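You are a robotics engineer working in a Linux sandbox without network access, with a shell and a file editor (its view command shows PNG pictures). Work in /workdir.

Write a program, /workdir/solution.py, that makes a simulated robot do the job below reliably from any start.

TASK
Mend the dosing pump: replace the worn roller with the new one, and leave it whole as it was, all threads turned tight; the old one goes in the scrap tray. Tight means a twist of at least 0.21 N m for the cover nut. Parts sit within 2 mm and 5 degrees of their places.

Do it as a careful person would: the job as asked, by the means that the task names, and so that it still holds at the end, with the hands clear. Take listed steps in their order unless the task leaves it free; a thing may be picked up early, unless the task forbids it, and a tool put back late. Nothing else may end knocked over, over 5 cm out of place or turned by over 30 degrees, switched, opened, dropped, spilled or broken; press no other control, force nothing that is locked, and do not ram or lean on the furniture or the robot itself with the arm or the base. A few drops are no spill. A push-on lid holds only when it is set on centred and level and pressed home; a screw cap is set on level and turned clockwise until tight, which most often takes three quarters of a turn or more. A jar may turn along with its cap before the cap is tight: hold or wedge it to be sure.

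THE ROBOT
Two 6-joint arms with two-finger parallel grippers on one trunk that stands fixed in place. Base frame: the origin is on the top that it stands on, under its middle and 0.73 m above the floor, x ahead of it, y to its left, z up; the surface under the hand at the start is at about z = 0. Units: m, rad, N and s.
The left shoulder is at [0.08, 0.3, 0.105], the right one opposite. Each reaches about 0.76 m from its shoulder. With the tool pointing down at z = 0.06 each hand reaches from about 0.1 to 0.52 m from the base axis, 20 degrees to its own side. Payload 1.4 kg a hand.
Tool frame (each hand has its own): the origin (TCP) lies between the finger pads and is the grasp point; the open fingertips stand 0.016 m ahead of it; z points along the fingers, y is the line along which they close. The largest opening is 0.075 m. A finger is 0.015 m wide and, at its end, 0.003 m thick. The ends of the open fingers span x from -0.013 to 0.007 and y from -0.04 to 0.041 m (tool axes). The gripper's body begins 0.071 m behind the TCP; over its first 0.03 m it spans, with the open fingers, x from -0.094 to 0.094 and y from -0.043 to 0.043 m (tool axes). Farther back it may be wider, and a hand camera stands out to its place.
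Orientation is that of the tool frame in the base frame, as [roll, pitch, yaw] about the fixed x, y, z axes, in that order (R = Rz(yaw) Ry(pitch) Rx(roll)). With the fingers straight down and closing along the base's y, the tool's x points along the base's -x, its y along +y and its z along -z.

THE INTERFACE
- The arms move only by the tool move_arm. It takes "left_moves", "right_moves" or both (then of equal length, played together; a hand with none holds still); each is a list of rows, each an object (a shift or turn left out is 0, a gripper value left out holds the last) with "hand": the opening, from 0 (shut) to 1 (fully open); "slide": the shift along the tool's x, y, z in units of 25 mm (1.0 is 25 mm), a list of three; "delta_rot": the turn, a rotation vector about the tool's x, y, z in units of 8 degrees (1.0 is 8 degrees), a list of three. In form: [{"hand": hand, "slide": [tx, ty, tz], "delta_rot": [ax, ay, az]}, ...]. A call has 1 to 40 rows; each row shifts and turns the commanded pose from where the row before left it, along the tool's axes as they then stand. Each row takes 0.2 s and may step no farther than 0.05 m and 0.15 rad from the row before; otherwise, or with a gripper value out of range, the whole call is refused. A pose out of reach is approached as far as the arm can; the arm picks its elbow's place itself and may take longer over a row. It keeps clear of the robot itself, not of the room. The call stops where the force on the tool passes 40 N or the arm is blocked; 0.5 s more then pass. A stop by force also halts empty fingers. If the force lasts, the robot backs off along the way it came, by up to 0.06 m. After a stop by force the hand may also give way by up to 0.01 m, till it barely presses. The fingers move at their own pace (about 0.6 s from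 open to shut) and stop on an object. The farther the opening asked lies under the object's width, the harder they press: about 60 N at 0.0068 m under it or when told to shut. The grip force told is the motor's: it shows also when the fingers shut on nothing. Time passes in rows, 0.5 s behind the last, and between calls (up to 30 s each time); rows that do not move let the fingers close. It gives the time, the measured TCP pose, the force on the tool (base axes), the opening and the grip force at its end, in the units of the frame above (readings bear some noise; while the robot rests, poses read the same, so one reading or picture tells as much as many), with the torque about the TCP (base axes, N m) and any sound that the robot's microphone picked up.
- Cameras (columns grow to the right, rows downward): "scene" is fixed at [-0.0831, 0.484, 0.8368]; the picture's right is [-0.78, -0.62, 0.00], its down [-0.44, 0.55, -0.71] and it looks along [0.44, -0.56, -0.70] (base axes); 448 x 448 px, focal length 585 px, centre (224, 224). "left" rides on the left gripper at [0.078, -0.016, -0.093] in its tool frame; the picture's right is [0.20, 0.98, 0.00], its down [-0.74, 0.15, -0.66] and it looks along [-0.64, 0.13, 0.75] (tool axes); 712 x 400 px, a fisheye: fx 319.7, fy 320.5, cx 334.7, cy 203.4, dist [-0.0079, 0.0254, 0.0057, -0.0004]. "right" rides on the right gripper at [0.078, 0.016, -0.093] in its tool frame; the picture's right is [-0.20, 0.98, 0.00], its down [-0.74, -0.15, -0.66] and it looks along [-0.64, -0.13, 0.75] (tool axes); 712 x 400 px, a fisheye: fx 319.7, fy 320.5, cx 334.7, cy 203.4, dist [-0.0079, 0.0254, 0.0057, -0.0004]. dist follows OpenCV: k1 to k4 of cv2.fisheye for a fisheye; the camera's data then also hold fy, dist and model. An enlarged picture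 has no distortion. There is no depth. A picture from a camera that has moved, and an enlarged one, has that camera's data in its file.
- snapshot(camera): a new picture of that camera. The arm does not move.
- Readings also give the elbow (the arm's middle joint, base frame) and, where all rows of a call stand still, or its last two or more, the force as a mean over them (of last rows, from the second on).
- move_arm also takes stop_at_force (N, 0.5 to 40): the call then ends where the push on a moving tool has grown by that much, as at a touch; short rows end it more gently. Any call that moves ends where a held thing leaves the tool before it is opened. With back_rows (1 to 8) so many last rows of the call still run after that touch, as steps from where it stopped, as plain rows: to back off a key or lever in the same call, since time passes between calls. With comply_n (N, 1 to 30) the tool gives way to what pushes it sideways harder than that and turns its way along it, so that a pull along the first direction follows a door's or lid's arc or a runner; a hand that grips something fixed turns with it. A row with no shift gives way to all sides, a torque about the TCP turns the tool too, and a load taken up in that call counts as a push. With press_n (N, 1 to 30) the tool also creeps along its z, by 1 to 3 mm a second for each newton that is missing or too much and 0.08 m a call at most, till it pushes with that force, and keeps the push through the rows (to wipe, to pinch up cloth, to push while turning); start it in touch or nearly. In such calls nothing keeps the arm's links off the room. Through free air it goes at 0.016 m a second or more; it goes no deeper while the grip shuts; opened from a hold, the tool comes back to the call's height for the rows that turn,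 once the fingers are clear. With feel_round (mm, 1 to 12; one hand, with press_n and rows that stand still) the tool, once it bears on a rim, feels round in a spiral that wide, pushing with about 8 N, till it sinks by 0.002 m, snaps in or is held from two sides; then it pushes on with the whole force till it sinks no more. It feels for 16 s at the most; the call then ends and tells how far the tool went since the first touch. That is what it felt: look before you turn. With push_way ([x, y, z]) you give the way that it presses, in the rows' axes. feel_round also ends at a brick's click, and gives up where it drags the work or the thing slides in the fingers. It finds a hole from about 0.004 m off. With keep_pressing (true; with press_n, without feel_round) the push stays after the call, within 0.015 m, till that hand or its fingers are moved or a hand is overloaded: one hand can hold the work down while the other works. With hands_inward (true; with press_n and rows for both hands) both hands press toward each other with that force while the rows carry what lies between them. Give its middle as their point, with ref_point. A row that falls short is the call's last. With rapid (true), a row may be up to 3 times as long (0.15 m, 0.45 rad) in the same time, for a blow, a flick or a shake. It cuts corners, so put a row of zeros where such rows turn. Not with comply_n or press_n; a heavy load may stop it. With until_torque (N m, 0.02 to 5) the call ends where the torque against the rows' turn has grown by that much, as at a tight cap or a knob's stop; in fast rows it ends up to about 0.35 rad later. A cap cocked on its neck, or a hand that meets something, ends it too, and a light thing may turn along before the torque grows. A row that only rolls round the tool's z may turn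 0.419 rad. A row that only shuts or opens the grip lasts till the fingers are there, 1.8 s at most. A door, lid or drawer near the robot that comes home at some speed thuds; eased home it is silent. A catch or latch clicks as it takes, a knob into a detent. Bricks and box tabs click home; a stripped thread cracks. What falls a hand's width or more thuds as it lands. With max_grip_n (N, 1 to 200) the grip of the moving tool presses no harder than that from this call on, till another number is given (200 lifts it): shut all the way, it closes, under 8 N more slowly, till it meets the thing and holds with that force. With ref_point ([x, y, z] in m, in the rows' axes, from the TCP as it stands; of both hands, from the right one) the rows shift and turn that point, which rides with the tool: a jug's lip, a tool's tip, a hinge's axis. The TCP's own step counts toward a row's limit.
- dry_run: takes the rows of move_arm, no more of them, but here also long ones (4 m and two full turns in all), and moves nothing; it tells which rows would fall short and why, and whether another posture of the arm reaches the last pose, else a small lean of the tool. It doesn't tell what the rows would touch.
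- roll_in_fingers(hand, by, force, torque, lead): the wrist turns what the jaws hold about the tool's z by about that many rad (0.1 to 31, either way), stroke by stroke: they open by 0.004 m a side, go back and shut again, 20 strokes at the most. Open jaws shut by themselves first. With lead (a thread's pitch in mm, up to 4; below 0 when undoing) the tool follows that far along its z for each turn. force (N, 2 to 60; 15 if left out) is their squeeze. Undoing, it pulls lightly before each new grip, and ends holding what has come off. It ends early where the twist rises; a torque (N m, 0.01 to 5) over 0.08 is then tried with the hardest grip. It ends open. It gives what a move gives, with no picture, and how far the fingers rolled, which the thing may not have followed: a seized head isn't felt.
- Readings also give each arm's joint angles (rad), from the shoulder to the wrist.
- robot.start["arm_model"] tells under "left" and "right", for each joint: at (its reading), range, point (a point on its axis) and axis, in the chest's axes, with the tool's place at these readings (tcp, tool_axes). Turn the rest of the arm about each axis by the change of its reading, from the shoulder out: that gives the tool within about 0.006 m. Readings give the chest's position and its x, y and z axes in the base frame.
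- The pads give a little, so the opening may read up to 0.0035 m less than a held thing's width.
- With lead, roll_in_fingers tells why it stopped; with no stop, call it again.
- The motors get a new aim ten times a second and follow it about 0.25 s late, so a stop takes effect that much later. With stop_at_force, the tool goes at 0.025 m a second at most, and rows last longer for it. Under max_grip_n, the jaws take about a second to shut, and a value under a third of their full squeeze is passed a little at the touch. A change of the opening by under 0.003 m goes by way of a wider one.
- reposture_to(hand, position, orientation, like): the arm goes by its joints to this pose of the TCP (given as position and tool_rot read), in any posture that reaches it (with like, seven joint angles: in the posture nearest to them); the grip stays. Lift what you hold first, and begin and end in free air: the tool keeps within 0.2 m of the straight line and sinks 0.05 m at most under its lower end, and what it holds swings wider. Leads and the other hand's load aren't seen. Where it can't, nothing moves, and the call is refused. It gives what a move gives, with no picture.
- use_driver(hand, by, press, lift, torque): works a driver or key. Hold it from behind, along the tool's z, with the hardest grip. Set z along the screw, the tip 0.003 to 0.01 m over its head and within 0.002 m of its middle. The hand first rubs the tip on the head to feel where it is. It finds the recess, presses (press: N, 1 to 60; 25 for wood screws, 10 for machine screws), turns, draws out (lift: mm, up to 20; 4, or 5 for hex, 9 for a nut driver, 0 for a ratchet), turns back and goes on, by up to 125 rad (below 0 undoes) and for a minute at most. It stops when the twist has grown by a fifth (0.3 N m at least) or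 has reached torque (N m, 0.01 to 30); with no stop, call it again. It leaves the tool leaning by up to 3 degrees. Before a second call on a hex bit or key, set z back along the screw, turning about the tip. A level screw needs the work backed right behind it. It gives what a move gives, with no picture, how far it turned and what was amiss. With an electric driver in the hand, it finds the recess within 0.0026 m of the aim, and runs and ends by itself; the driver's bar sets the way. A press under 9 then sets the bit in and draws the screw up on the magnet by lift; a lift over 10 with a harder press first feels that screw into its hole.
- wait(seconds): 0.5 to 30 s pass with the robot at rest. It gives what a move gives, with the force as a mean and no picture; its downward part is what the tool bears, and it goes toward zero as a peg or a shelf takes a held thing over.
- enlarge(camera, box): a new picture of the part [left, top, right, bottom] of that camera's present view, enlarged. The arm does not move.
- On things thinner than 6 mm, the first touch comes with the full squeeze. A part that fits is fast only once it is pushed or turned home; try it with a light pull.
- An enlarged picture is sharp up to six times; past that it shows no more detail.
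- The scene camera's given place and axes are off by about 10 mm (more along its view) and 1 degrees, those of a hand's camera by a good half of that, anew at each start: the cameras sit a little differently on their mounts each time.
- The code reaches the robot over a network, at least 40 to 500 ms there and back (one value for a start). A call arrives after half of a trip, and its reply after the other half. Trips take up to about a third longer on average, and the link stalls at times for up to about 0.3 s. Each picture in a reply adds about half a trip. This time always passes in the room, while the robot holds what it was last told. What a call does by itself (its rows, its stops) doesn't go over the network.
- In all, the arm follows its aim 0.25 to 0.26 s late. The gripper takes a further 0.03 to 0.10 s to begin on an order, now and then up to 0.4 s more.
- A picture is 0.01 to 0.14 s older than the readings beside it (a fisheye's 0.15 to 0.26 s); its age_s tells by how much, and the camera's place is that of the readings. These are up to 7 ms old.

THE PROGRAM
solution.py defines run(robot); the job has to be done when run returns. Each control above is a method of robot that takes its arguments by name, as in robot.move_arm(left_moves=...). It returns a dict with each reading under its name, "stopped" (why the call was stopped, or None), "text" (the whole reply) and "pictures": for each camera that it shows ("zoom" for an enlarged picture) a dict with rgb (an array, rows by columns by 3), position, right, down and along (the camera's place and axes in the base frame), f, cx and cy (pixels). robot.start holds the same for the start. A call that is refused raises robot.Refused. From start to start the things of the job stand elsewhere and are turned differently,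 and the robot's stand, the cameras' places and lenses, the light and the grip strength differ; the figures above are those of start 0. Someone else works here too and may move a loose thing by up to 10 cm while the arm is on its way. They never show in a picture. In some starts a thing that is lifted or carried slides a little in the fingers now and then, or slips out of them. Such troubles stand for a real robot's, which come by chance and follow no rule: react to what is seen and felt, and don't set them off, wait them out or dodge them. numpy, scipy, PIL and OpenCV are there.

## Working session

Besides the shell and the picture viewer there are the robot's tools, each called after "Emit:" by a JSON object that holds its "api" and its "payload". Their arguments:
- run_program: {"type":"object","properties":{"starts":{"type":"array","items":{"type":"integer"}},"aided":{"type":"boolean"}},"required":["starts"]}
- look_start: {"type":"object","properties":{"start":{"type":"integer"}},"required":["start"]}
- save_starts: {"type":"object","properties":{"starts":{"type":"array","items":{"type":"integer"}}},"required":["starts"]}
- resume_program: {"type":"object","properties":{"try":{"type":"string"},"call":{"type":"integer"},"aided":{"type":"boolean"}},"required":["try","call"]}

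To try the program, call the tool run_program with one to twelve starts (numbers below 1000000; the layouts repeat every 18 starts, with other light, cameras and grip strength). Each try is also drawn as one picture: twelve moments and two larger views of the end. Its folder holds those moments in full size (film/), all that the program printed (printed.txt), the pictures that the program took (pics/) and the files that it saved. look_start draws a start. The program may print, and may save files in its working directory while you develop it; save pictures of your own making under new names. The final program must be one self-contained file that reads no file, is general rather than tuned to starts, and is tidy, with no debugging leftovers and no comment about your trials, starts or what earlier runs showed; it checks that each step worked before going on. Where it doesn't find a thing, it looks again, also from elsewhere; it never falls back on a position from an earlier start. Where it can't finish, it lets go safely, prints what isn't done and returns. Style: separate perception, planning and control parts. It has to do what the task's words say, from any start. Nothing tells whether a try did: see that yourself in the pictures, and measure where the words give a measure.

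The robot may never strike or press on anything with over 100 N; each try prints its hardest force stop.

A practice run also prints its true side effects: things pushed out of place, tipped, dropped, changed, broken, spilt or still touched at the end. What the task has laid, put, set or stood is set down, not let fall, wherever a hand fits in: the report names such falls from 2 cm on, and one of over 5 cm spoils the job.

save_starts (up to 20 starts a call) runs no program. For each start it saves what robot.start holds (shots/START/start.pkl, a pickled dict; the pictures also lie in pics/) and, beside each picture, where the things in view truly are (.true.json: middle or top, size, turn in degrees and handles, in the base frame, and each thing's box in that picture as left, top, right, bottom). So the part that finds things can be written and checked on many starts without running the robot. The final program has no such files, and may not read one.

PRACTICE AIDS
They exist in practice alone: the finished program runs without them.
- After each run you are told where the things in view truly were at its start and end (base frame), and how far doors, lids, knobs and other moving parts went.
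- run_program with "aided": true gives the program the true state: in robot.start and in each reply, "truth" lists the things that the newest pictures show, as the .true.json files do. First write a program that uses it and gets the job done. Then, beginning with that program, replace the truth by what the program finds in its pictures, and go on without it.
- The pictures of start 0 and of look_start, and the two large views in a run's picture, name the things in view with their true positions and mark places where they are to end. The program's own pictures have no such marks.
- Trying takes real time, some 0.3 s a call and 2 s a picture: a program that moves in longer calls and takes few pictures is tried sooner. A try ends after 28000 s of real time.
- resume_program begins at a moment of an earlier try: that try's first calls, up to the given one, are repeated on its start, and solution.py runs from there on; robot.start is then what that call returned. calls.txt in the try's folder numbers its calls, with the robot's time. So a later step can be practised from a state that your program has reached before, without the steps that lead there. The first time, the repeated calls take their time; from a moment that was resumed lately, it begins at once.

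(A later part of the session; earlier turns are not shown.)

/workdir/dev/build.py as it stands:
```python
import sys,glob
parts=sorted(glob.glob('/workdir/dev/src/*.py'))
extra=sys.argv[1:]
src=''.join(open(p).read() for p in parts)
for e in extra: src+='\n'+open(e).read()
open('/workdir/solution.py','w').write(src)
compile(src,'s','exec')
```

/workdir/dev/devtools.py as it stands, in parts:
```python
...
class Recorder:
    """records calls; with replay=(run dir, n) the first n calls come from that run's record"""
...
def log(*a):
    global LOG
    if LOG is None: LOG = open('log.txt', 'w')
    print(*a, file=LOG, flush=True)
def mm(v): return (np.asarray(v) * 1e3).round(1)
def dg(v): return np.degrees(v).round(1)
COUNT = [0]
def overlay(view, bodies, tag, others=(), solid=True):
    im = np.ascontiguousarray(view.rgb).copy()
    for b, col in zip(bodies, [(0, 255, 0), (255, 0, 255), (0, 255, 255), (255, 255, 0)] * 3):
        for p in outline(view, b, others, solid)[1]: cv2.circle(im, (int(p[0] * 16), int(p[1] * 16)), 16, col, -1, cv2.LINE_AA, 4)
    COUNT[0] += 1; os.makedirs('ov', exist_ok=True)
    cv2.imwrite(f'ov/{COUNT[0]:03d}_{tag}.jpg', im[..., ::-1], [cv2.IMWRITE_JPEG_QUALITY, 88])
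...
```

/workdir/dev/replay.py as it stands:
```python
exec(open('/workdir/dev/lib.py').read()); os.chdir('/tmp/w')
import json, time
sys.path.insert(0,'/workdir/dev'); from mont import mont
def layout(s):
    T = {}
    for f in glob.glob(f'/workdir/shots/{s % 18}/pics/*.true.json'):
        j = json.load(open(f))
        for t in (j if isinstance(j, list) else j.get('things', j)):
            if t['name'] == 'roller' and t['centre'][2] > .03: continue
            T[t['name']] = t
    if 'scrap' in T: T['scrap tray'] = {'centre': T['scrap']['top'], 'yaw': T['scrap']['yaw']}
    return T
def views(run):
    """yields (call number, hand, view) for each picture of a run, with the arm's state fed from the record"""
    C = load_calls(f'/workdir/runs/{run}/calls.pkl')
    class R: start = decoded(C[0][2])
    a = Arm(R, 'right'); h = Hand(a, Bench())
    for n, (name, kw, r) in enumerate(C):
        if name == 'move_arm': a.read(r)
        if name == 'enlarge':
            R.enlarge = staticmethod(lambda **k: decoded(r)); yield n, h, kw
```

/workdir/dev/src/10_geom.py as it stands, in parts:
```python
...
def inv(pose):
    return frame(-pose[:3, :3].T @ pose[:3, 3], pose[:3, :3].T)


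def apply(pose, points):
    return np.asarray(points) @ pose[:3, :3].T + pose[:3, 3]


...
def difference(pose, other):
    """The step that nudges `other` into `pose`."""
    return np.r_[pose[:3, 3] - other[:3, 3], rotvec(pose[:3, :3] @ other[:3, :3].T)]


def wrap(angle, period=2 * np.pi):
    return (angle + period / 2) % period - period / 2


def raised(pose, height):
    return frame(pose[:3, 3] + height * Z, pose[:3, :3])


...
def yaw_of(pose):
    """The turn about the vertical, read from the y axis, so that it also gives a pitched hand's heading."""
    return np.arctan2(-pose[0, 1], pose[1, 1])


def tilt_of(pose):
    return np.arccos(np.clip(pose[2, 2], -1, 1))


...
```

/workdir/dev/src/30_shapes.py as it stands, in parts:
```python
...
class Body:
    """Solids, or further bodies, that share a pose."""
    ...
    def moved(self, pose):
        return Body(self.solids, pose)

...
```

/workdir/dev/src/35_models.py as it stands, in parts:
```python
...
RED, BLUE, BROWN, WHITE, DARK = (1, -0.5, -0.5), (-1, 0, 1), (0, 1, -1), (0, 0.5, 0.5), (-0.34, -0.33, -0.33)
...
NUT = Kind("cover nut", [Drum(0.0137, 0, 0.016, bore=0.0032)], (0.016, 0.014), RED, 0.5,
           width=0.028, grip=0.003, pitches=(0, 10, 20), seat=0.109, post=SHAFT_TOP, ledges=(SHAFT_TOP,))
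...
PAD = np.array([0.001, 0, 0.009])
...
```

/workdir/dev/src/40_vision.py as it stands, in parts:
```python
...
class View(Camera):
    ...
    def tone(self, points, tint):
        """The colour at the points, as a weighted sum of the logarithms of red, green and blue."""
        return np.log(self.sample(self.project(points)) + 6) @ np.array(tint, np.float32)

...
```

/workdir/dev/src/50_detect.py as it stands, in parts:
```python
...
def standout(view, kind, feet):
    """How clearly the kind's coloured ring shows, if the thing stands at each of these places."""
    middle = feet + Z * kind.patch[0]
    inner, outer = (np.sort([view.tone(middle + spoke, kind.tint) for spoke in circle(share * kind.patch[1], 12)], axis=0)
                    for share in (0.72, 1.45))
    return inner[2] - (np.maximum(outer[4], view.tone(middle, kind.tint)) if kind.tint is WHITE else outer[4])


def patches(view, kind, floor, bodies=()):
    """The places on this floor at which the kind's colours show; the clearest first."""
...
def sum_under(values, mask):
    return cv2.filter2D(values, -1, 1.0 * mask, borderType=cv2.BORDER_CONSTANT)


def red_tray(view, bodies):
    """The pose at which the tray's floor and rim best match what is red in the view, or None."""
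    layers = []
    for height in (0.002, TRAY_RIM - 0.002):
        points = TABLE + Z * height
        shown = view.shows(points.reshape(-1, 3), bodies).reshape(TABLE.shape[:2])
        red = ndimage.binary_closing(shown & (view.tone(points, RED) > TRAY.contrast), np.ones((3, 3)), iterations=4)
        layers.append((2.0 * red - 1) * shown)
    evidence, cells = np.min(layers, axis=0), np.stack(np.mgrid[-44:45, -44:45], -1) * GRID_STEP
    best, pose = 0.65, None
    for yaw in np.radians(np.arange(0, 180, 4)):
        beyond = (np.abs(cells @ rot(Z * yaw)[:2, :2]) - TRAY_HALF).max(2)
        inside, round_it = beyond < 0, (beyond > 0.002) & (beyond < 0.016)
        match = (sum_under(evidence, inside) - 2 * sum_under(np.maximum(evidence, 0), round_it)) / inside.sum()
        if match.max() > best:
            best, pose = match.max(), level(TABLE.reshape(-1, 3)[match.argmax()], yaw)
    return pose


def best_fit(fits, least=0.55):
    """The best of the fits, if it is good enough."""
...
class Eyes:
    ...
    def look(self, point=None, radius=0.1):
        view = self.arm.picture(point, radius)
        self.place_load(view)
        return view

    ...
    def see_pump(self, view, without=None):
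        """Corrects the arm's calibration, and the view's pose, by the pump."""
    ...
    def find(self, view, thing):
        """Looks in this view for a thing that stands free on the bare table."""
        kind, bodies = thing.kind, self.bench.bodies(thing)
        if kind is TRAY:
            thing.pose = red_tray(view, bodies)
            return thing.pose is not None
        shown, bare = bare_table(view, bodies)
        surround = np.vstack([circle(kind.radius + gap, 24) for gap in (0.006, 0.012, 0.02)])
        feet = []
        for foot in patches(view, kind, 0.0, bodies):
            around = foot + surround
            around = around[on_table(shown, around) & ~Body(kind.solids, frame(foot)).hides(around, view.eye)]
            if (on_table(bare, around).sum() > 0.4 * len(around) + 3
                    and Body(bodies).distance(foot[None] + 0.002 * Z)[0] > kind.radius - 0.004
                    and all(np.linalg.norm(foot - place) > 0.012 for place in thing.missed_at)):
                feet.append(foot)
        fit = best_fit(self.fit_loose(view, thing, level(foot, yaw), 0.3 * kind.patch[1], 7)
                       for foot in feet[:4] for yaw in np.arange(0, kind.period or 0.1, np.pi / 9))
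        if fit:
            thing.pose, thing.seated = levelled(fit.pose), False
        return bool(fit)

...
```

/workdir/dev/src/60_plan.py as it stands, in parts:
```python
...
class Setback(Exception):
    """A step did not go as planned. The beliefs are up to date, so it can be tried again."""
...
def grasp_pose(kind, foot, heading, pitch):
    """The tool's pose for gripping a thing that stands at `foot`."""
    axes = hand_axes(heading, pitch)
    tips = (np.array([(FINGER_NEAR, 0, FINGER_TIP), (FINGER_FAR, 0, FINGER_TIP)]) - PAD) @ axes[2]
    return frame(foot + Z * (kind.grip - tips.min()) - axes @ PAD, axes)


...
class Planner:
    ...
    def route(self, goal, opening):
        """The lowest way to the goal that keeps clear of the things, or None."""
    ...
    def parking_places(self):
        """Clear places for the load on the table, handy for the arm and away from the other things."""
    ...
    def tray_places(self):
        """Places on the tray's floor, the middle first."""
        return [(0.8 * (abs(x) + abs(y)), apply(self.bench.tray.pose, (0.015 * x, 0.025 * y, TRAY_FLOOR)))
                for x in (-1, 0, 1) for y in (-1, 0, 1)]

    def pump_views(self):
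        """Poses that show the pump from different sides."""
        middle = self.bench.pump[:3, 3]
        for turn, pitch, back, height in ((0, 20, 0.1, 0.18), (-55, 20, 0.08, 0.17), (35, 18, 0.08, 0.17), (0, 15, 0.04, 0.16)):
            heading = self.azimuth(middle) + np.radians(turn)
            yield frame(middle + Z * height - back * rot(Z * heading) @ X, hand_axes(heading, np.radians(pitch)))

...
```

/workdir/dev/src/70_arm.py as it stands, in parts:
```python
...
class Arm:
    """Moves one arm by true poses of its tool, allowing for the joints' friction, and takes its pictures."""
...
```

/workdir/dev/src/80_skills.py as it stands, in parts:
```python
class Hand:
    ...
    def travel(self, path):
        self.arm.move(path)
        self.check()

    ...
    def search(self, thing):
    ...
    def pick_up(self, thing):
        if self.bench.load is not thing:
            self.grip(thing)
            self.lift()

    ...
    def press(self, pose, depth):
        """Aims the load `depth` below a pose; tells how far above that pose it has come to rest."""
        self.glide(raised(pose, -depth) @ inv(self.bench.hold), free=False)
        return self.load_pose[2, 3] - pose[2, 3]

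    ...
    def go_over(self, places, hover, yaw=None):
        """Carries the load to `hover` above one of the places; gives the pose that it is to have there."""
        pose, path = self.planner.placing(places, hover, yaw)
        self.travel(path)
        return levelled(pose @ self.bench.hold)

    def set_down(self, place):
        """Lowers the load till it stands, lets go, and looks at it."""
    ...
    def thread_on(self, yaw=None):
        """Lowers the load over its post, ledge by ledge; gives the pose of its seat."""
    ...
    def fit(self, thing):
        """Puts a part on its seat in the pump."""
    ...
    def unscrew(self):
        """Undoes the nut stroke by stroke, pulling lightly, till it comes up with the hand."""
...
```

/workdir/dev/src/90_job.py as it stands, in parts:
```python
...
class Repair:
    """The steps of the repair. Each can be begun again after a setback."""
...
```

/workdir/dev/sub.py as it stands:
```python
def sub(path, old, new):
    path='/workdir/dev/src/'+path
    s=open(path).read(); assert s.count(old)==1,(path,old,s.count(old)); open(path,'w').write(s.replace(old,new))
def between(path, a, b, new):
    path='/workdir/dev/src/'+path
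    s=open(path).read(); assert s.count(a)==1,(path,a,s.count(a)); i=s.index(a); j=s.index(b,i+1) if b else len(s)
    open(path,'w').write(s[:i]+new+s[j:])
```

View /workdir/dev/a.png

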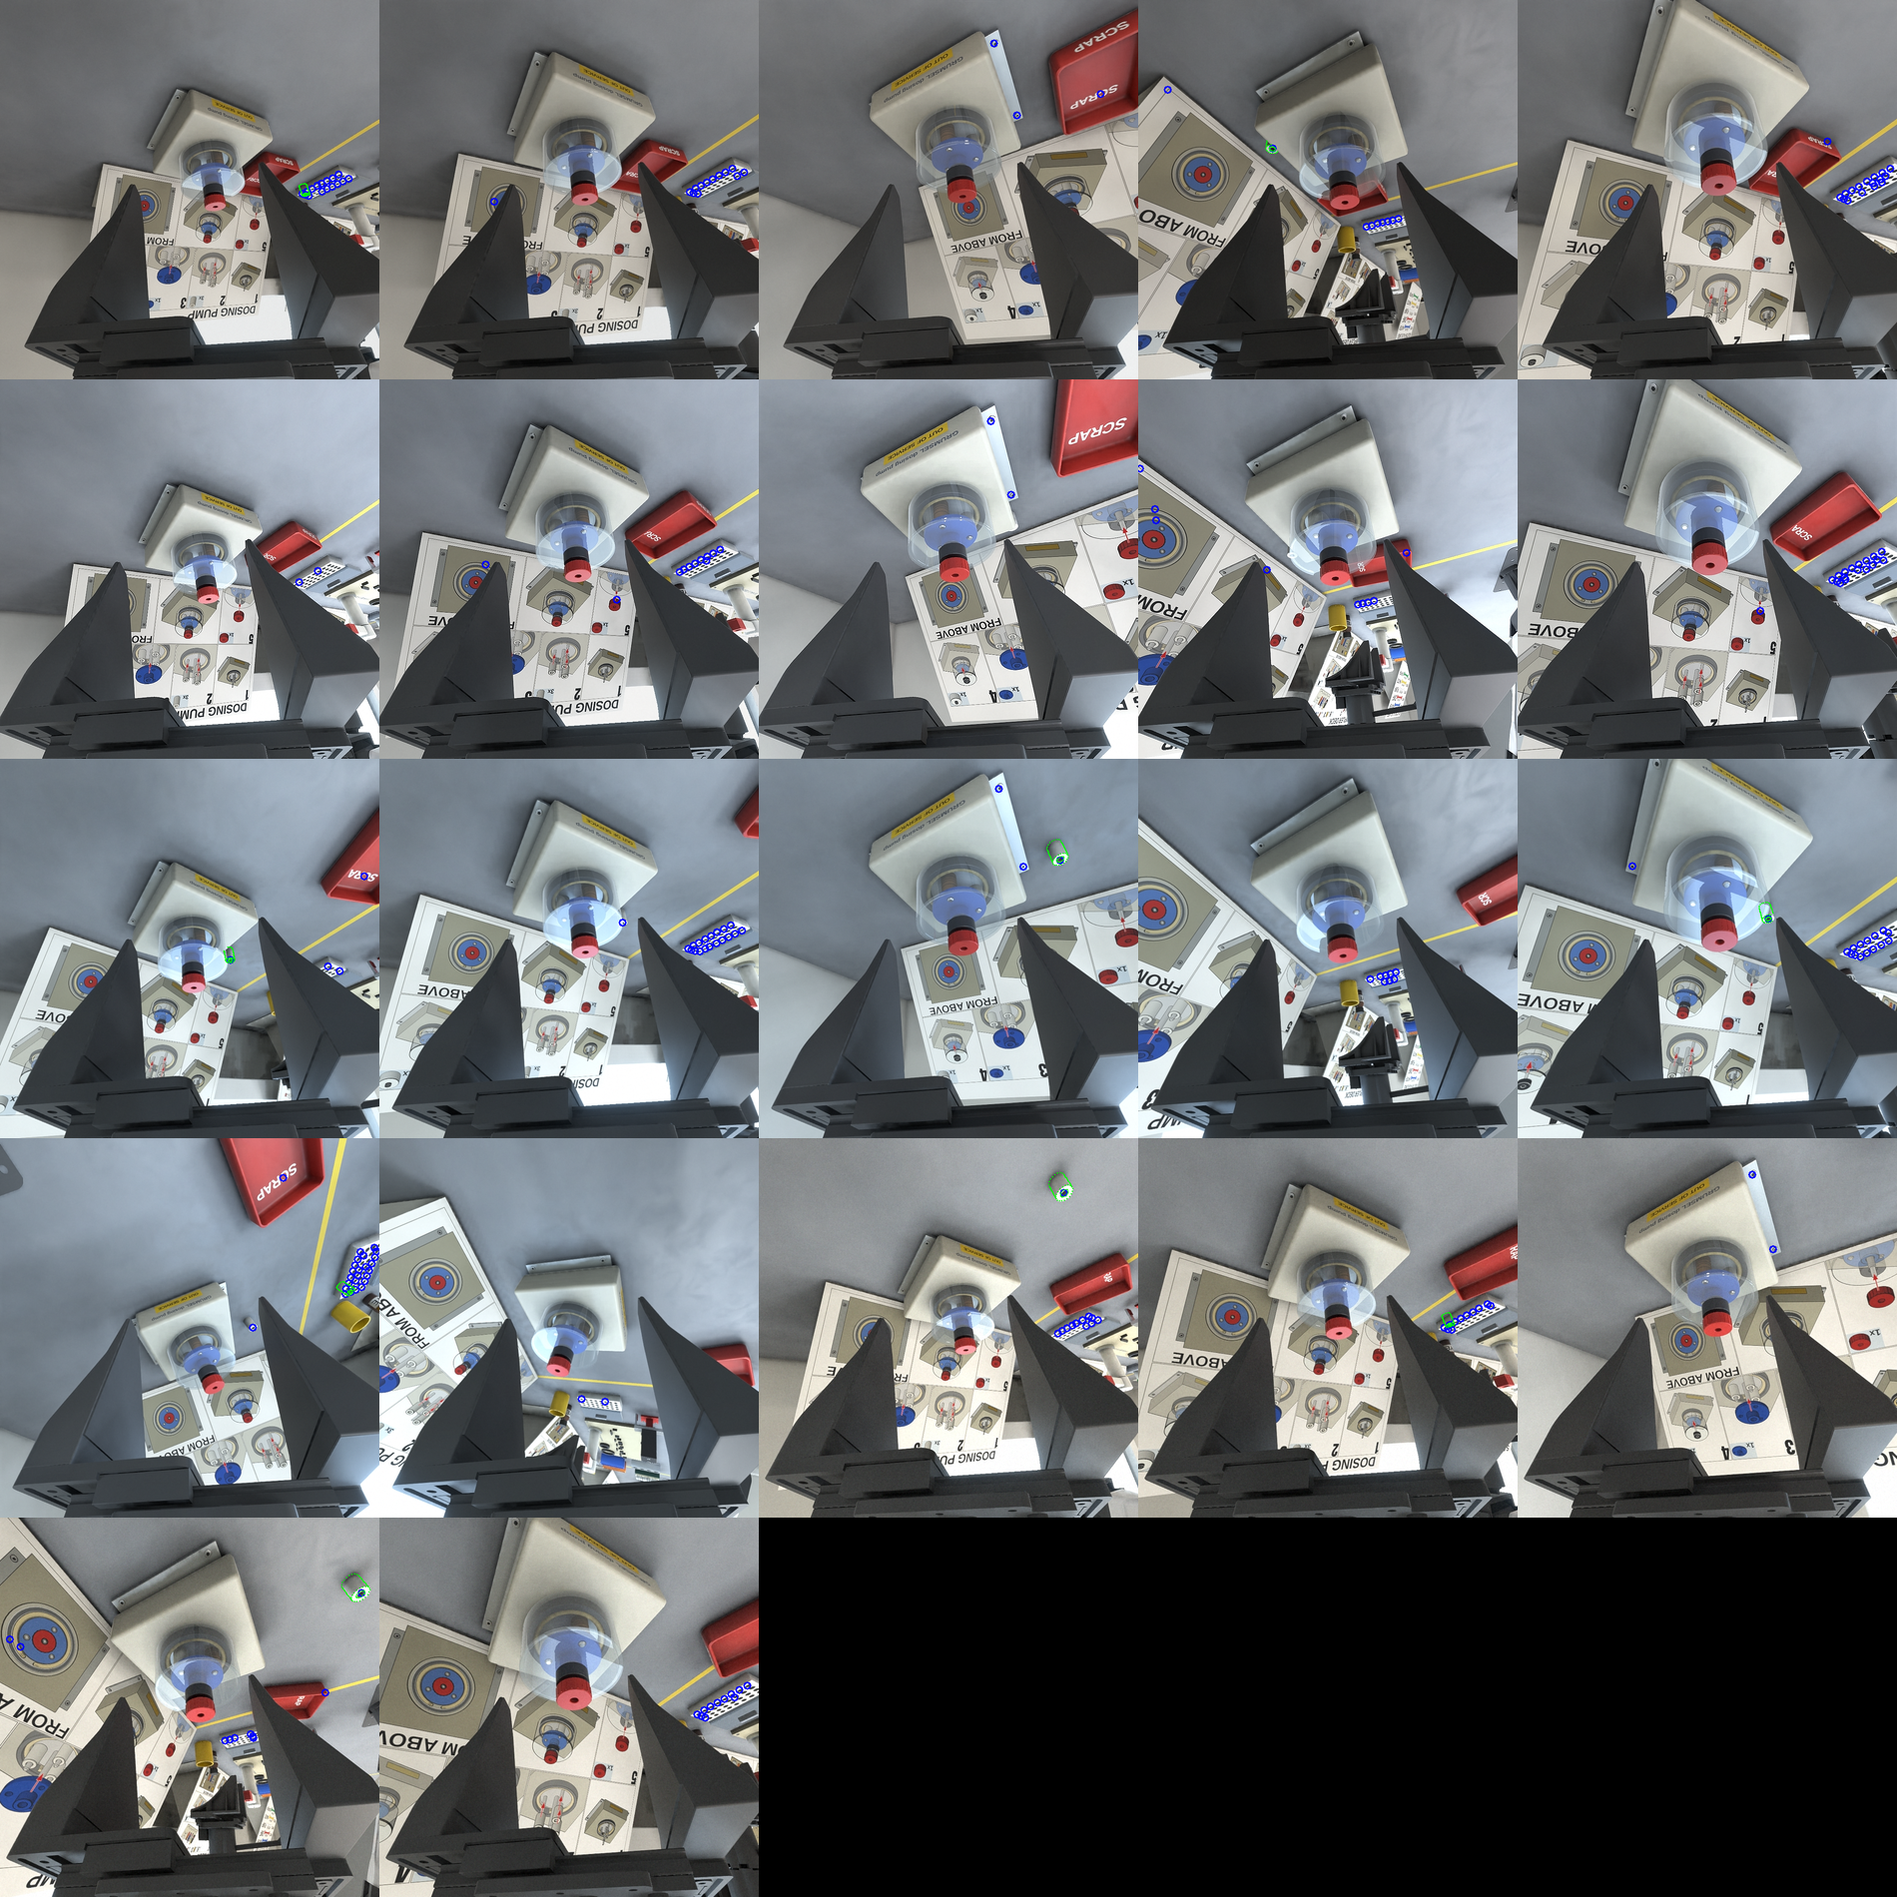

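```bash
cd /workdir/dev && python3 - <<'E'
from sub import *
sub('50_detect.py','''    return inner[2] - (np.maximum(outer[4], view.tone(middle, kind.tint)) if kind.tint is WHITE else outer[4])
''','''    if kind.tint == WHITE:
        # Much else is white, so the bore has to show dark as well.
        return inner[2] - np.maximum(outer[7], view.tone(middle, kind.tint))
    return inner[2] - outer[4]
''')
sub('50_detect.py','''        feet = []
        for foot in patches(view, kind, 0.0, bodies):
''','''        feet, candidates = [], patches(view, kind, 0.0, bodies)
        for foot in candidates:
''')
sub('50_detect.py','''                    and Body(bodies)''','''                    and (np.linalg.norm(candidates - foot, axis=1) < 0.03).sum() < 3
                    and Body(bodies)''')
sub('50_detect.py','(beyond > 0.002) & (beyond < 0.016)','(beyond > 0.005) & (beyond < 0.02)')
sub('50_detect.py','- 2 * sum_under(np.maximum','- sum_under(np.maximum')
sub('50_detect.py','best, pose = 0.65, None','best, pose = 0.3, None')
sub('50_detect.py','''    return pose


def best_fit''','''    BEST[0] = best
    return pose


BEST=[0]
def best_fit''')
E
sed -i "s/elif ok: out\[-1\] = out\[-1\]\[:4\] + ' %3.0f' % dg(\(.*\))$/else: out[-1] = out[-1][:4] + ' %.2f %3.0f' % (BEST[0], dg(\1) if ok else 0)/" t4.py; python3 t4.py tray; python3 t4.py roller
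```

```text
 0 h  - 0.30   0 | h  2 0.33   2 | V  4 0.71   2 | V  - 0.30   0 | V  4 0.49   2 | V  1 0.73  -2 | h  - 0.30   0
 1 h  - 0.30   0 | h  3 0.37   2 | V  3 0.81   2 | h  - 0.30   0 | h  5 0.52   2
11 h  - 0.30   0 | V  3 0.49  -3 | h  - 0.30   0 | V  3 0.53   1 | h  - 0.30   0
13 V  2 0.92  -2 | V  2 0.60   2 | h  - 0.30   0 | V  4 0.78  -2 | h  - 0.30   0
15 h  - 0.30   0 | h  4 0.32  -0 | h  - 0.30   0 | V  6 0.45  -0 | V  4 0.54  -0
17 V  5 0.58  -3 | V  3 0.87   1 | V 20 0.46 -87 | V  - 0.30   0 | V  2 0.94   1
 3 h  2 0.31   1 | h  - 0.30   0 | h  - 0.30   0 | V  2 0.48   1 | h  - 0.30   0 | V  4 0.58   1 | h  - 0.30   0
 4 h  - 0.30   0 | h  - 0.30   0 | h  - 0.30   0 | V  3 0.80   1 | h  - 0.30   0
 5 V  2 0.57   2 | V  2 0.95   2 | h  - 0.30   0 | h  4 0.45  -2 | V  2 0.90   2
 6 V  4 0.60   2 | h  - 0.30   0 | h  - 0.30   0 | V  4 0.59   2 | h339 0.31 -58 | h  - 0.30   0 | V  4 0.95   2
 7 V  2 0.93   1 | V  4 0.93   1 | h  - 0.30   0 | h  4 0.32  -3 | V  2 0.83   1
 8 V  1 0.96   2 | V  1 0.64  -2 | h  - 0.30   0 | V  3 0.44   2 | h  4 0.39  -2
 0 V  1 0.78/0.00 0.42 | V  1 0.74/0.00 0.48 | h  - 0.00/0.00 -0.02 | V  1 0.81/0.00 0.43 | V  1 0.57/0.51 0.50 | V  1 0.72/0.00 0.48 | h  - 0.00/0.00 0.00
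 1 h  - 0.00/0.65 0.00 | h  - 0.00/0.54 -0.03 | h  - 0.00/0.00 -0.07 | V  - 0.76/0.49 0.31 | h  - 0.00/0.00 -0.01
11 h  - 0.00/0.00 -0.01 | V  - 0.00/0.00 0.42 | V  1 0.82/0.00 0.56 | V  1 0.75/0.69 0.46 | V  0 0.79/0.50 0.49
13 V  1 0.79/0.47 0.66 | V  1 0.87/0.51 0.64 | V  1 0.91/0.00 0.62 | V  1 0.75/0.00 0.68 | V  0 0.85/0.38 0.76
15 V  1 0.66/0.00 0.42 | h  - 0.00/0.00 -0.01 | h  - 0.00/0.00 -0.06 | V  1 0.77/0.00 0.41 | h  - 0.00/0.00 -0.05
17 h  - 0.00/0.00 -0.43 | h  - 0.00/0.00 -0.02 | h  - 0.00/0.52 -0.00 | V  - 0.00/0.00 0.06 | h  - 0.00/0.54 -0.32
 3 V  1 0.70/0.00 0.29 | V  - 0.00/0.54 0.00 | V  1 0.75/0.00 0.44 | h  - 0.00/0.00 -0.05 | V  0 0.67/0.41 0.37 | V  2 0.90/0.00 0.36 | h  - 0.00/0.00 -0.31
 4 V  1 0.69/0.00 0.39 | V  1 0.76/0.00 0.41 | V  1 0.59/0.00 0.52 | V  1 0.79/0.00 0.46 | V  0 0.69/0.43 0.44
 5 V  2 0.75/0.00 0.46 | V  1 0.74/0.00 0.47 | h  - 0.00/0.00 -0.03 | V  1 0.82/0.00 0.43 | V  1 0.62/0.00 0.53
 6 V  1 0.82/0.00 0.42 | h  - 0.00/0.54 0.14 | V  1 0.71/0.00 0.55 | V  - 0.00/0.46 0.08 | V  1 0.88/0.38 0.50 | V  1 0.72/0.00 0.44 | V  1 0.74/0.57 0.49
 7 V  1 0.71/0.00 0.40 | V  1 0.70/0.00 0.39 | V  1 0.71/0.00 0.38 | h  - 0.00/0.00 0.17 | V  0 0.67/0.41 0.35
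 8 V  2 0.63/0.00 0.35 | h  - 0.00/0.00 -0.00 | h  - 0.00/0.00 -0.01 | V  1 0.68/0.53 0.33 | h  - 0.00/0.00 0.00
```

```bash
cd /workdir/dev && python3 - <<'E'
from sub import *
sub('50_detect.py','''    if kind.tint == WHITE:
        # Much else is white, so the bore has to show dark as well.
        return inner[2] - np.maximum(outer[7], view.tone(middle, kind.tint))
    return inner[2] - outer[4]
''','''    # Much else is white, so a white ring has to show its dark bore as well.
    return inner[2] - (np.maximum(outer[4], view.tone(middle, WHITE)) if kind.tint == WHITE else outer[4])
''')
sub('50_detect.py','''    BEST[0] = best
''','')
sub('50_detect.py','''BEST=[0]
''','')
sub('50_detect.py','best, pose = 0.3, None','best, pose = 0.48, None')
E
python3 t4.py roller | cut -c1-160
cat >> src/90_job.py <<'E'

    def park(self, thing):
        """Puts the load down on a clear part of the table."""
        hand = self.hand
        hand.pick_up(thing)
        hand.set_down(hand.go_over(self.planner.parking_places(), 0.03))

    def take_off_nut(self):
        if self.bench.nut.seated:
            self.hand.unscrew()
        self.take_off(self.bench.nut)

    def take_off(self, thing):
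        if thing.seated or self.bench.load is thing:
            self.park(thing)

    def study(self, see, what):
        """Looks into the pump from one side after another till `see` has what it needs."""
        for pose in reversed(list(self.planner.pump_views())):
            path = self.planner.route(pose, self.arm.opening)
            if path:
                self.hand.travel(path)
                view = self.eyes.look(apply(self.bench.pump, 0.07 * Z), 0.075)
                if self.eyes.see_pump(view) and see(view):
                    return
        raise Setback(f"{what} could not be made out")

    def take_off_disc(self):
        if self.bench.rotor is None:
            self.study(self.eyes.see_rotor, "the rotor's pins")
        self.take_off(self.bench.disc)

    def scrap_worn_roller(self):
        hand, bench = self.hand, self.bench
        if bench.worn.seat is None:
            self.study(self.eyes.see_rollers, "the worn roller")
        hand.pick_up(bench.worn)
        hand.search(bench.tray)
        hand.go_over(self.planner.tray_places(), 0.07)
        before = bench.tray.pose
        if not self.eyes.find(self.eyes.look(), bench.tray):
            bench.tray.last_place = before[:3, 3]
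            raise Setback("the scrap tray is not where it was")
        hand.set_down(hand.go_over(self.planner.tray_places(), 0.035))

    def put_on(self, thing):
        self.hand.pick_up(thing)
        self.hand.fit(thing)
E
cat > trace.py <<'E'
import functools, time
DEPTH = [0]
JOB = [None]
def true_of(kind):
    """newest true pose of a kind (base frame), from whatever replies have shown it"""
    return TRUE.get(kind.name)
TRUE = {}
def note_truth(r):
    for t in r.get('truth', []):
        n = {'pump cover': 'cover', 'roller': 'new roller'}.get(t['name'], t['name'])
        if n == 'new roller' and t.get('tilt', 0) == 0 and abs(t['centre'][2] - .061) < .0005 and 'pump' in TRUE and t['centre'][0] > TRUE['pump'][0]: continue
        if 'centre' in t: TRUE[n] = t
        if n == 'cover nut' and 'pump' not in TRUE: TRUE['pump'] = np.array(t['centre']) * [1, 1, 0]
def in_pump(pose, kind):
    b = JOB[0].bench
    return apply(inv(b.pump) @ pose, Z * kind.height / 2)
def versus(thing, pose=None):
    pose = thing.pose if pose is None else pose
    t = true_of(thing.kind)
    if pose is None: return 'unknown' + (' true %s tilt %s' % (mm(t['centre'] - TRUE['pump']), t.get('tilt')) if t and 'pump' in TRUE else '')
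    s = 'at %s yaw %s tilt %s' % (mm(in_pump(pose, thing.kind)), dg(yaw_of(inv(JOB[0].bench.pump) @ pose)), dg(tilt_of(pose)))
    if t and 'pump' in TRUE: s += ' | err %s true yaw %s tilt %s' % (mm(in_pump(pose, thing.kind) - (t['centre'] - TRUE['pump'])), t.get('yaw'), t.get('tilt'))
    return s
def say(*a):
    r = JOB[0].arm.robot
    log('%4d' % len(r.calls), ' ' * DEPTH[0] + ' '.join(str(x) for x in a))
def traced(cls, name, after=None, enter=False):
    f = getattr(cls, name)
    @functools.wraps(f)
    def g(self, *a, **k):
        tag = name + ''.join(' ' + x.kind.name for x in a if isinstance(x, Thing))
        if enter: say('>', tag); DEPTH[0] += 1
        try: r = f(self, *a, **k)
        except Setback as e:
            if enter: say('!', e)
            raise
        finally:
            if enter: DEPTH[0] -= 1
        if after: say(tag, after(self, r, *a, **k))
        return r
    setattr(cls, name, g)
LASTFIT = [None, None]
def install(job):
    JOB[0] = job; b = job.bench; arm = job.arm; g = globals()
    read0 = Arm.read
    def read(self, reply):
        read0(self, reply); note_truth(reply); self.force = reply['right_wrist_force']
        x = [l for l in reply['text'].split('\n') if not l.startswith(('left_', 'right_', 't:', 'chest', 'right joints', 'truth'))]
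        if x or self.stopped: say('   reply:', self.stopped, x)
    Arm.read = read; note_truth(arm.robot.start)
    pic0 = Arm.picture
    def picture(self, *a, **k):
        v = pic0(self, *a, **k); note_truth(self.robot.last); LASTFIT[0] = v; LASTFIT[1] = []; v.call = len(self.robot.calls); return v
    Arm.picture = picture
    align0 = g['align']
    def align(view, body, spread, others=(), solid=True):
        f = align0(view, body, spread, others, solid); LASTFIT[1].append((f, body, others)); return f
    g['align'] = align
    def fitinfo(tag, draw=True):
        F = [x for x in LASTFIT[1] if x[0]]; v = LASTFIT[0]; LASTFIT[1] = []
        if not F: COUNT[0] = v.call - 1; draw and overlay(v, [], tag); return 'no fit'
        f, body, others = max(F, key=lambda x: x[0].score); d = difference(f.pose, body.pose)
        if draw: COUNT[0] = v.call - 1; overlay(v, [body.moved(f.pose)], tag, others)
        return 'score %.2f n %d moved %s %s' % (f.score, f.count, mm(d[:3]), dg(d[3:]))
    def state(): return 'F %s T %s gap %s' % (arm.force, arm.torque, mm(arm.gap))
    for n in ('grip', 'lift', 'set_down', 'thread_on', 'fit', 'unscrew', 'search', 'go_over', 'release', 'screw'):
        if hasattr(Hand, n): traced(Hand, n, enter=True)
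    traced(Eyes, 'see_fingers', lambda s, r: '%s %s' % (r, fitinfo('fingers', False)))
    traced(Eyes, 'find_pump', lambda s, r, v: '%s %s' % (r, fitinfo('findpump')))
    traced(Eyes, 'see_pump', lambda s, r, *a: '%s %s' % (r, fitinfo('pump', not r)))
    traced(Eyes, 'see_rotor', lambda s, r, *a: '%s %s %s' % (r and dg(b.rotor), fitinfo('rotor'), versus(b.disc)))
    traced(Eyes, 'see_rollers', lambda s, r, *a: '%s %s %s' % (r, fitinfo('rollers'), r and versus(b.worn)))
    traced(Eyes, 'find', lambda s, r, v, t: '%s %s' % (fitinfo('find', r), versus(t)))
    traced(Eyes, 'see_again', lambda s, r, t: '%s %s %s' % (r, '' if t.seated else fitinfo('again'), versus(t)))
    traced(Eyes, 'see_seated', lambda s, r, t: '%s %s' % (r if r is None else mm(r), fitinfo('seated')))
    traced(Eyes, 'see_load', lambda s, r, *a: '%s %s %s' % (r, fitinfo('load'), versus(b.load)))
    traced(Hand, 'press', lambda s, r, pose, depth: 'z %s depth %s -> %s off %s %s %s' % (mm(pose[2, 3]), mm(depth), mm(r), mm((s.load_pose - pose)[:2, 3]), state(), versus(b.load, s.load_pose)))
    traced(Hand, 'settle', lambda s, r, pose, point=PAD: 'miss %s %s head %s' % (mm(apply(arm.tool, point) - apply(pose, point)), dg(difference(arm.tool, pose)[3:]), dg(yaw_of(pose))))
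    traced(Hand, 'shut', lambda s, r, t, *a: '%s pitch %s' % (state(), dg(np.pi - tilt_of(arm.tool))))
    traced(Hand, 'swing', lambda s, r, pitch, hs, bias=0, **k: 'bias %s miss %s head %s %s %s' % (mm(bias), mm(apply(arm.tool, PAD) - apply(grasp_pose(NUT, b.nut.pose[:3, 3], hs[-1], pitch), PAD)), dg(yaw_of(arm.tool)), dg(wrap(yaw_of(arm.tool) - hs[-1])), state()))
E
cat > exp6.py <<'E'
REPLAY = None
def run(robot):
    robot = Recorder(robot, REPLAY); job = Repair(robot); install(job); b = job.bench; h = job.hand; arm = job.arm
    def nut_on():
        h.pick_up(b.nut); seat = h.thread_on(); h.press(raised(seat, .006), .003)
    steps = [job.find_pump, job.survey, job.take_off_nut, lambda: job.take_off(b.cover), job.take_off_disc, job.scrap_worn_roller,
             lambda: job.put_on(b.roller), lambda: job.put_on(b.disc), lambda: job.put_on(b.cover), nut_on]
    for i, step in enumerate(steps):
        for k in range(3):
            say('STEP', i, time.process_time())
            try: step(); break
            except Setback as e: say('SETBACK', e)
        else: return
E
python3 build.py devtools.py trace.py exp6.py
```

```text
 0 V  1 0.78/0.00 0.45 | V  1 0.74/0.40 0.51 | h  - 0.00/0.38 -0.02 | V  1 0.81/0.53 0.44 | V  1 0.57/0.00 0.51 | V  1 0.72/0.44 0.49 | h  - 0.00/0.00 0.00
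 1 h  - 0.00/0.00 0.00 | h363 0.00/0.63 -0.02 | h  - 0.00/0.00 -0.03 | V  0 0.76/0.00 0.45 | h  - 0.00/0.51 -0.01
11 h  - 0.00/0.00 0.00 | V  - 0.00/0.00 0.44 | V  1 0.82/0.00 0.58 | V  1 0.75/0.00 0.47 | V  0 0.79/0.00 0.51
13 V  1 0.79/0.00 0.70 | V  1 0.87/0.00 0.69 | V  1 0.91/0.00 0.64 | V  1 0.75/0.00 0.74 | V  0 0.85/0.00 0.80
15 V  1 0.66/0.50 0.47 | h  - 0.00/0.00 -0.00 | h  - 0.00/0.00 -0.02 | V  1 0.77/0.00 0.47 | h  - 0.00/0.00 -0.02
17 h  - 0.00/0.69 -0.29 | h  - 0.00/0.00 -0.02 | h  - 0.00/0.00 -0.00 | V  - 0.00/0.00 0.08 | h  - 0.00/0.00 -0.05
 3 V  1 0.70/0.47 0.31 | V  1 0.60/0.00 0.33 | V  1 0.75/0.00 0.49 | h  - 0.00/0.50 -0.05 | V  0 0.67/0.00 0.41 | V  2 0.90/0.00 0.37 | h  - 0.00/0.66 -0.26
 4 V  1 0.69/0.00 0.40 | V  1 0.76/0.49 0.43 | V  1 0.59/0.00 0.54 | V  1 0.79/0.55 0.49 | V  0 0.69/0.00 0.45
 5 V  2 0.75/0.00 0.48 | V  1 0.74/0.53 0.50 | h  - 0.00/0.00 -0.01 | V  1 0.82/0.00 0.45 | V  1 0.62/0.29 0.55
 6 V  1 0.82/0.44 0.44 | h  - 0.00/0.00 0.19 | V  1 0.71/0.00 0.58 | V  - 0.00/0.00 0.08 | V  1 0.88/0.38 0.57 | V  1 0.72/0.00 0.46 | V  1 0.74/0.44 0.51
 7 V  1 0.71/0.00 0.44 | V  1 0.70/0.00 0.43 | V  1 0.71/0.00 0.47 | h  - 0.00/0.00 0.22 | V  0 0.67/0.00 0.39
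 8 V  2 0.63/0.00 0.38 | h  - 0.00/0.00 -0.00 | h  - 0.00/0.00 -0.01 | V  1 0.68/0.00 0.35 | h  - 0.00/0.00 0.00
```

Emit:
{"api": "run_program", "payload": {"starts": [5], "aided": true}}

```text
start 5: the program ran to its end; ended at 548 s after 270 calls; force stops 0; side effects: none; picture: runs/013_start5/film.png
truly, at the start (base frame, m): roller middle [0.251, 0.046, 0.012], turned 88.0 degrees; roller middle [0.345, -0.077, 0.061], turned -90.0 degrees; rotor disc middle [0.335, -0.06, 0.082], turned -90.0 degrees; pump cover middle [0.335, -0.06, 0.077], turned -90.0 degrees; cover nut middle [0.335, -0.06, 0.117], turned -90.0 degrees; worn roller middle [0.315, -0.06, 0.061], turned -90.0 degrees; scrap top [0.311, 0.159, 0.004], turned -80.0 degrees; assay plate middle [0.355, 0.265, 0.009], turned -90.0 degrees; waste cup middle [0.465, 0.27, 0.028], turned -90.0 degrees; dye vial middle [0.468, 0.34, 0.031], turned -90.0 degrees; plate cover middle [0.365, 0.352, 0.011], turned -90.0 degrees; swing arm middle [0.405, 0.45, 0.12], turned to 0.0 degrees (shut 0.0, open 90.0); plate gripper middle [0.235, 0.335, 0.062], turned 90.0 degrees; scrap tray middle [0.311, 0.159, 0.014], turned -80.0 degrees; pump leaflet middle [0.511, -0.113, 0.133], turned -93.0 degrees; deck leaflet middle [0.594, 0.582, 0.133], turned -90.0 degrees
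truly, at the end (base frame, m): roller middle [0.251, 0.046, 0.012], turned 88.0 degrees; roller middle [0.345, -0.077, 0.061], turned -90.0 degrees; roller middle [0.345, -0.043, 0.061], turned -90.0 degrees; rotor disc middle [0.36, -0.375, 0.009], turned -165.0 degrees; pump cover middle [0.326, -0.246, 0.032], turned -120.0 degrees; cover nut middle [0.184, -0.051, 0.008], turned -70.0 degrees; worn roller middle [0.312, 0.158, 0.016], turned -42.0 degrees; scrap top [0.311, 0.159, 0.004], turned -80.0 degrees; assay plate middle [0.355, 0.265, 0.009], turned -90.0 degrees; waste cup middle [0.465, 0.27, 0.028], turned -90.0 degrees; dye vial middle [0.468, 0.34, 0.031], turned -90.0 degrees; plate cover middle [0.365, 0.352, 0.011], turned -90.0 degrees; scrap tray middle [0.311, 0.159, 0.014], turned -80.0 degrees; swing arm middle [0.405, 0.45, 0.12], turned to 0.0 degrees (shut 0.0, open 90.0); plate gripper middle [0.235, 0.335, 0.062], turned 90.0 degrees; pump leaflet middle [0.511, -0.113, 0.133], turned -93.0 degrees
truly, parts that move: swing arm turns from 0 (shut) to 90 (open) degrees: 0 at the start, 0 to 0 on the way, 0 at the end
```

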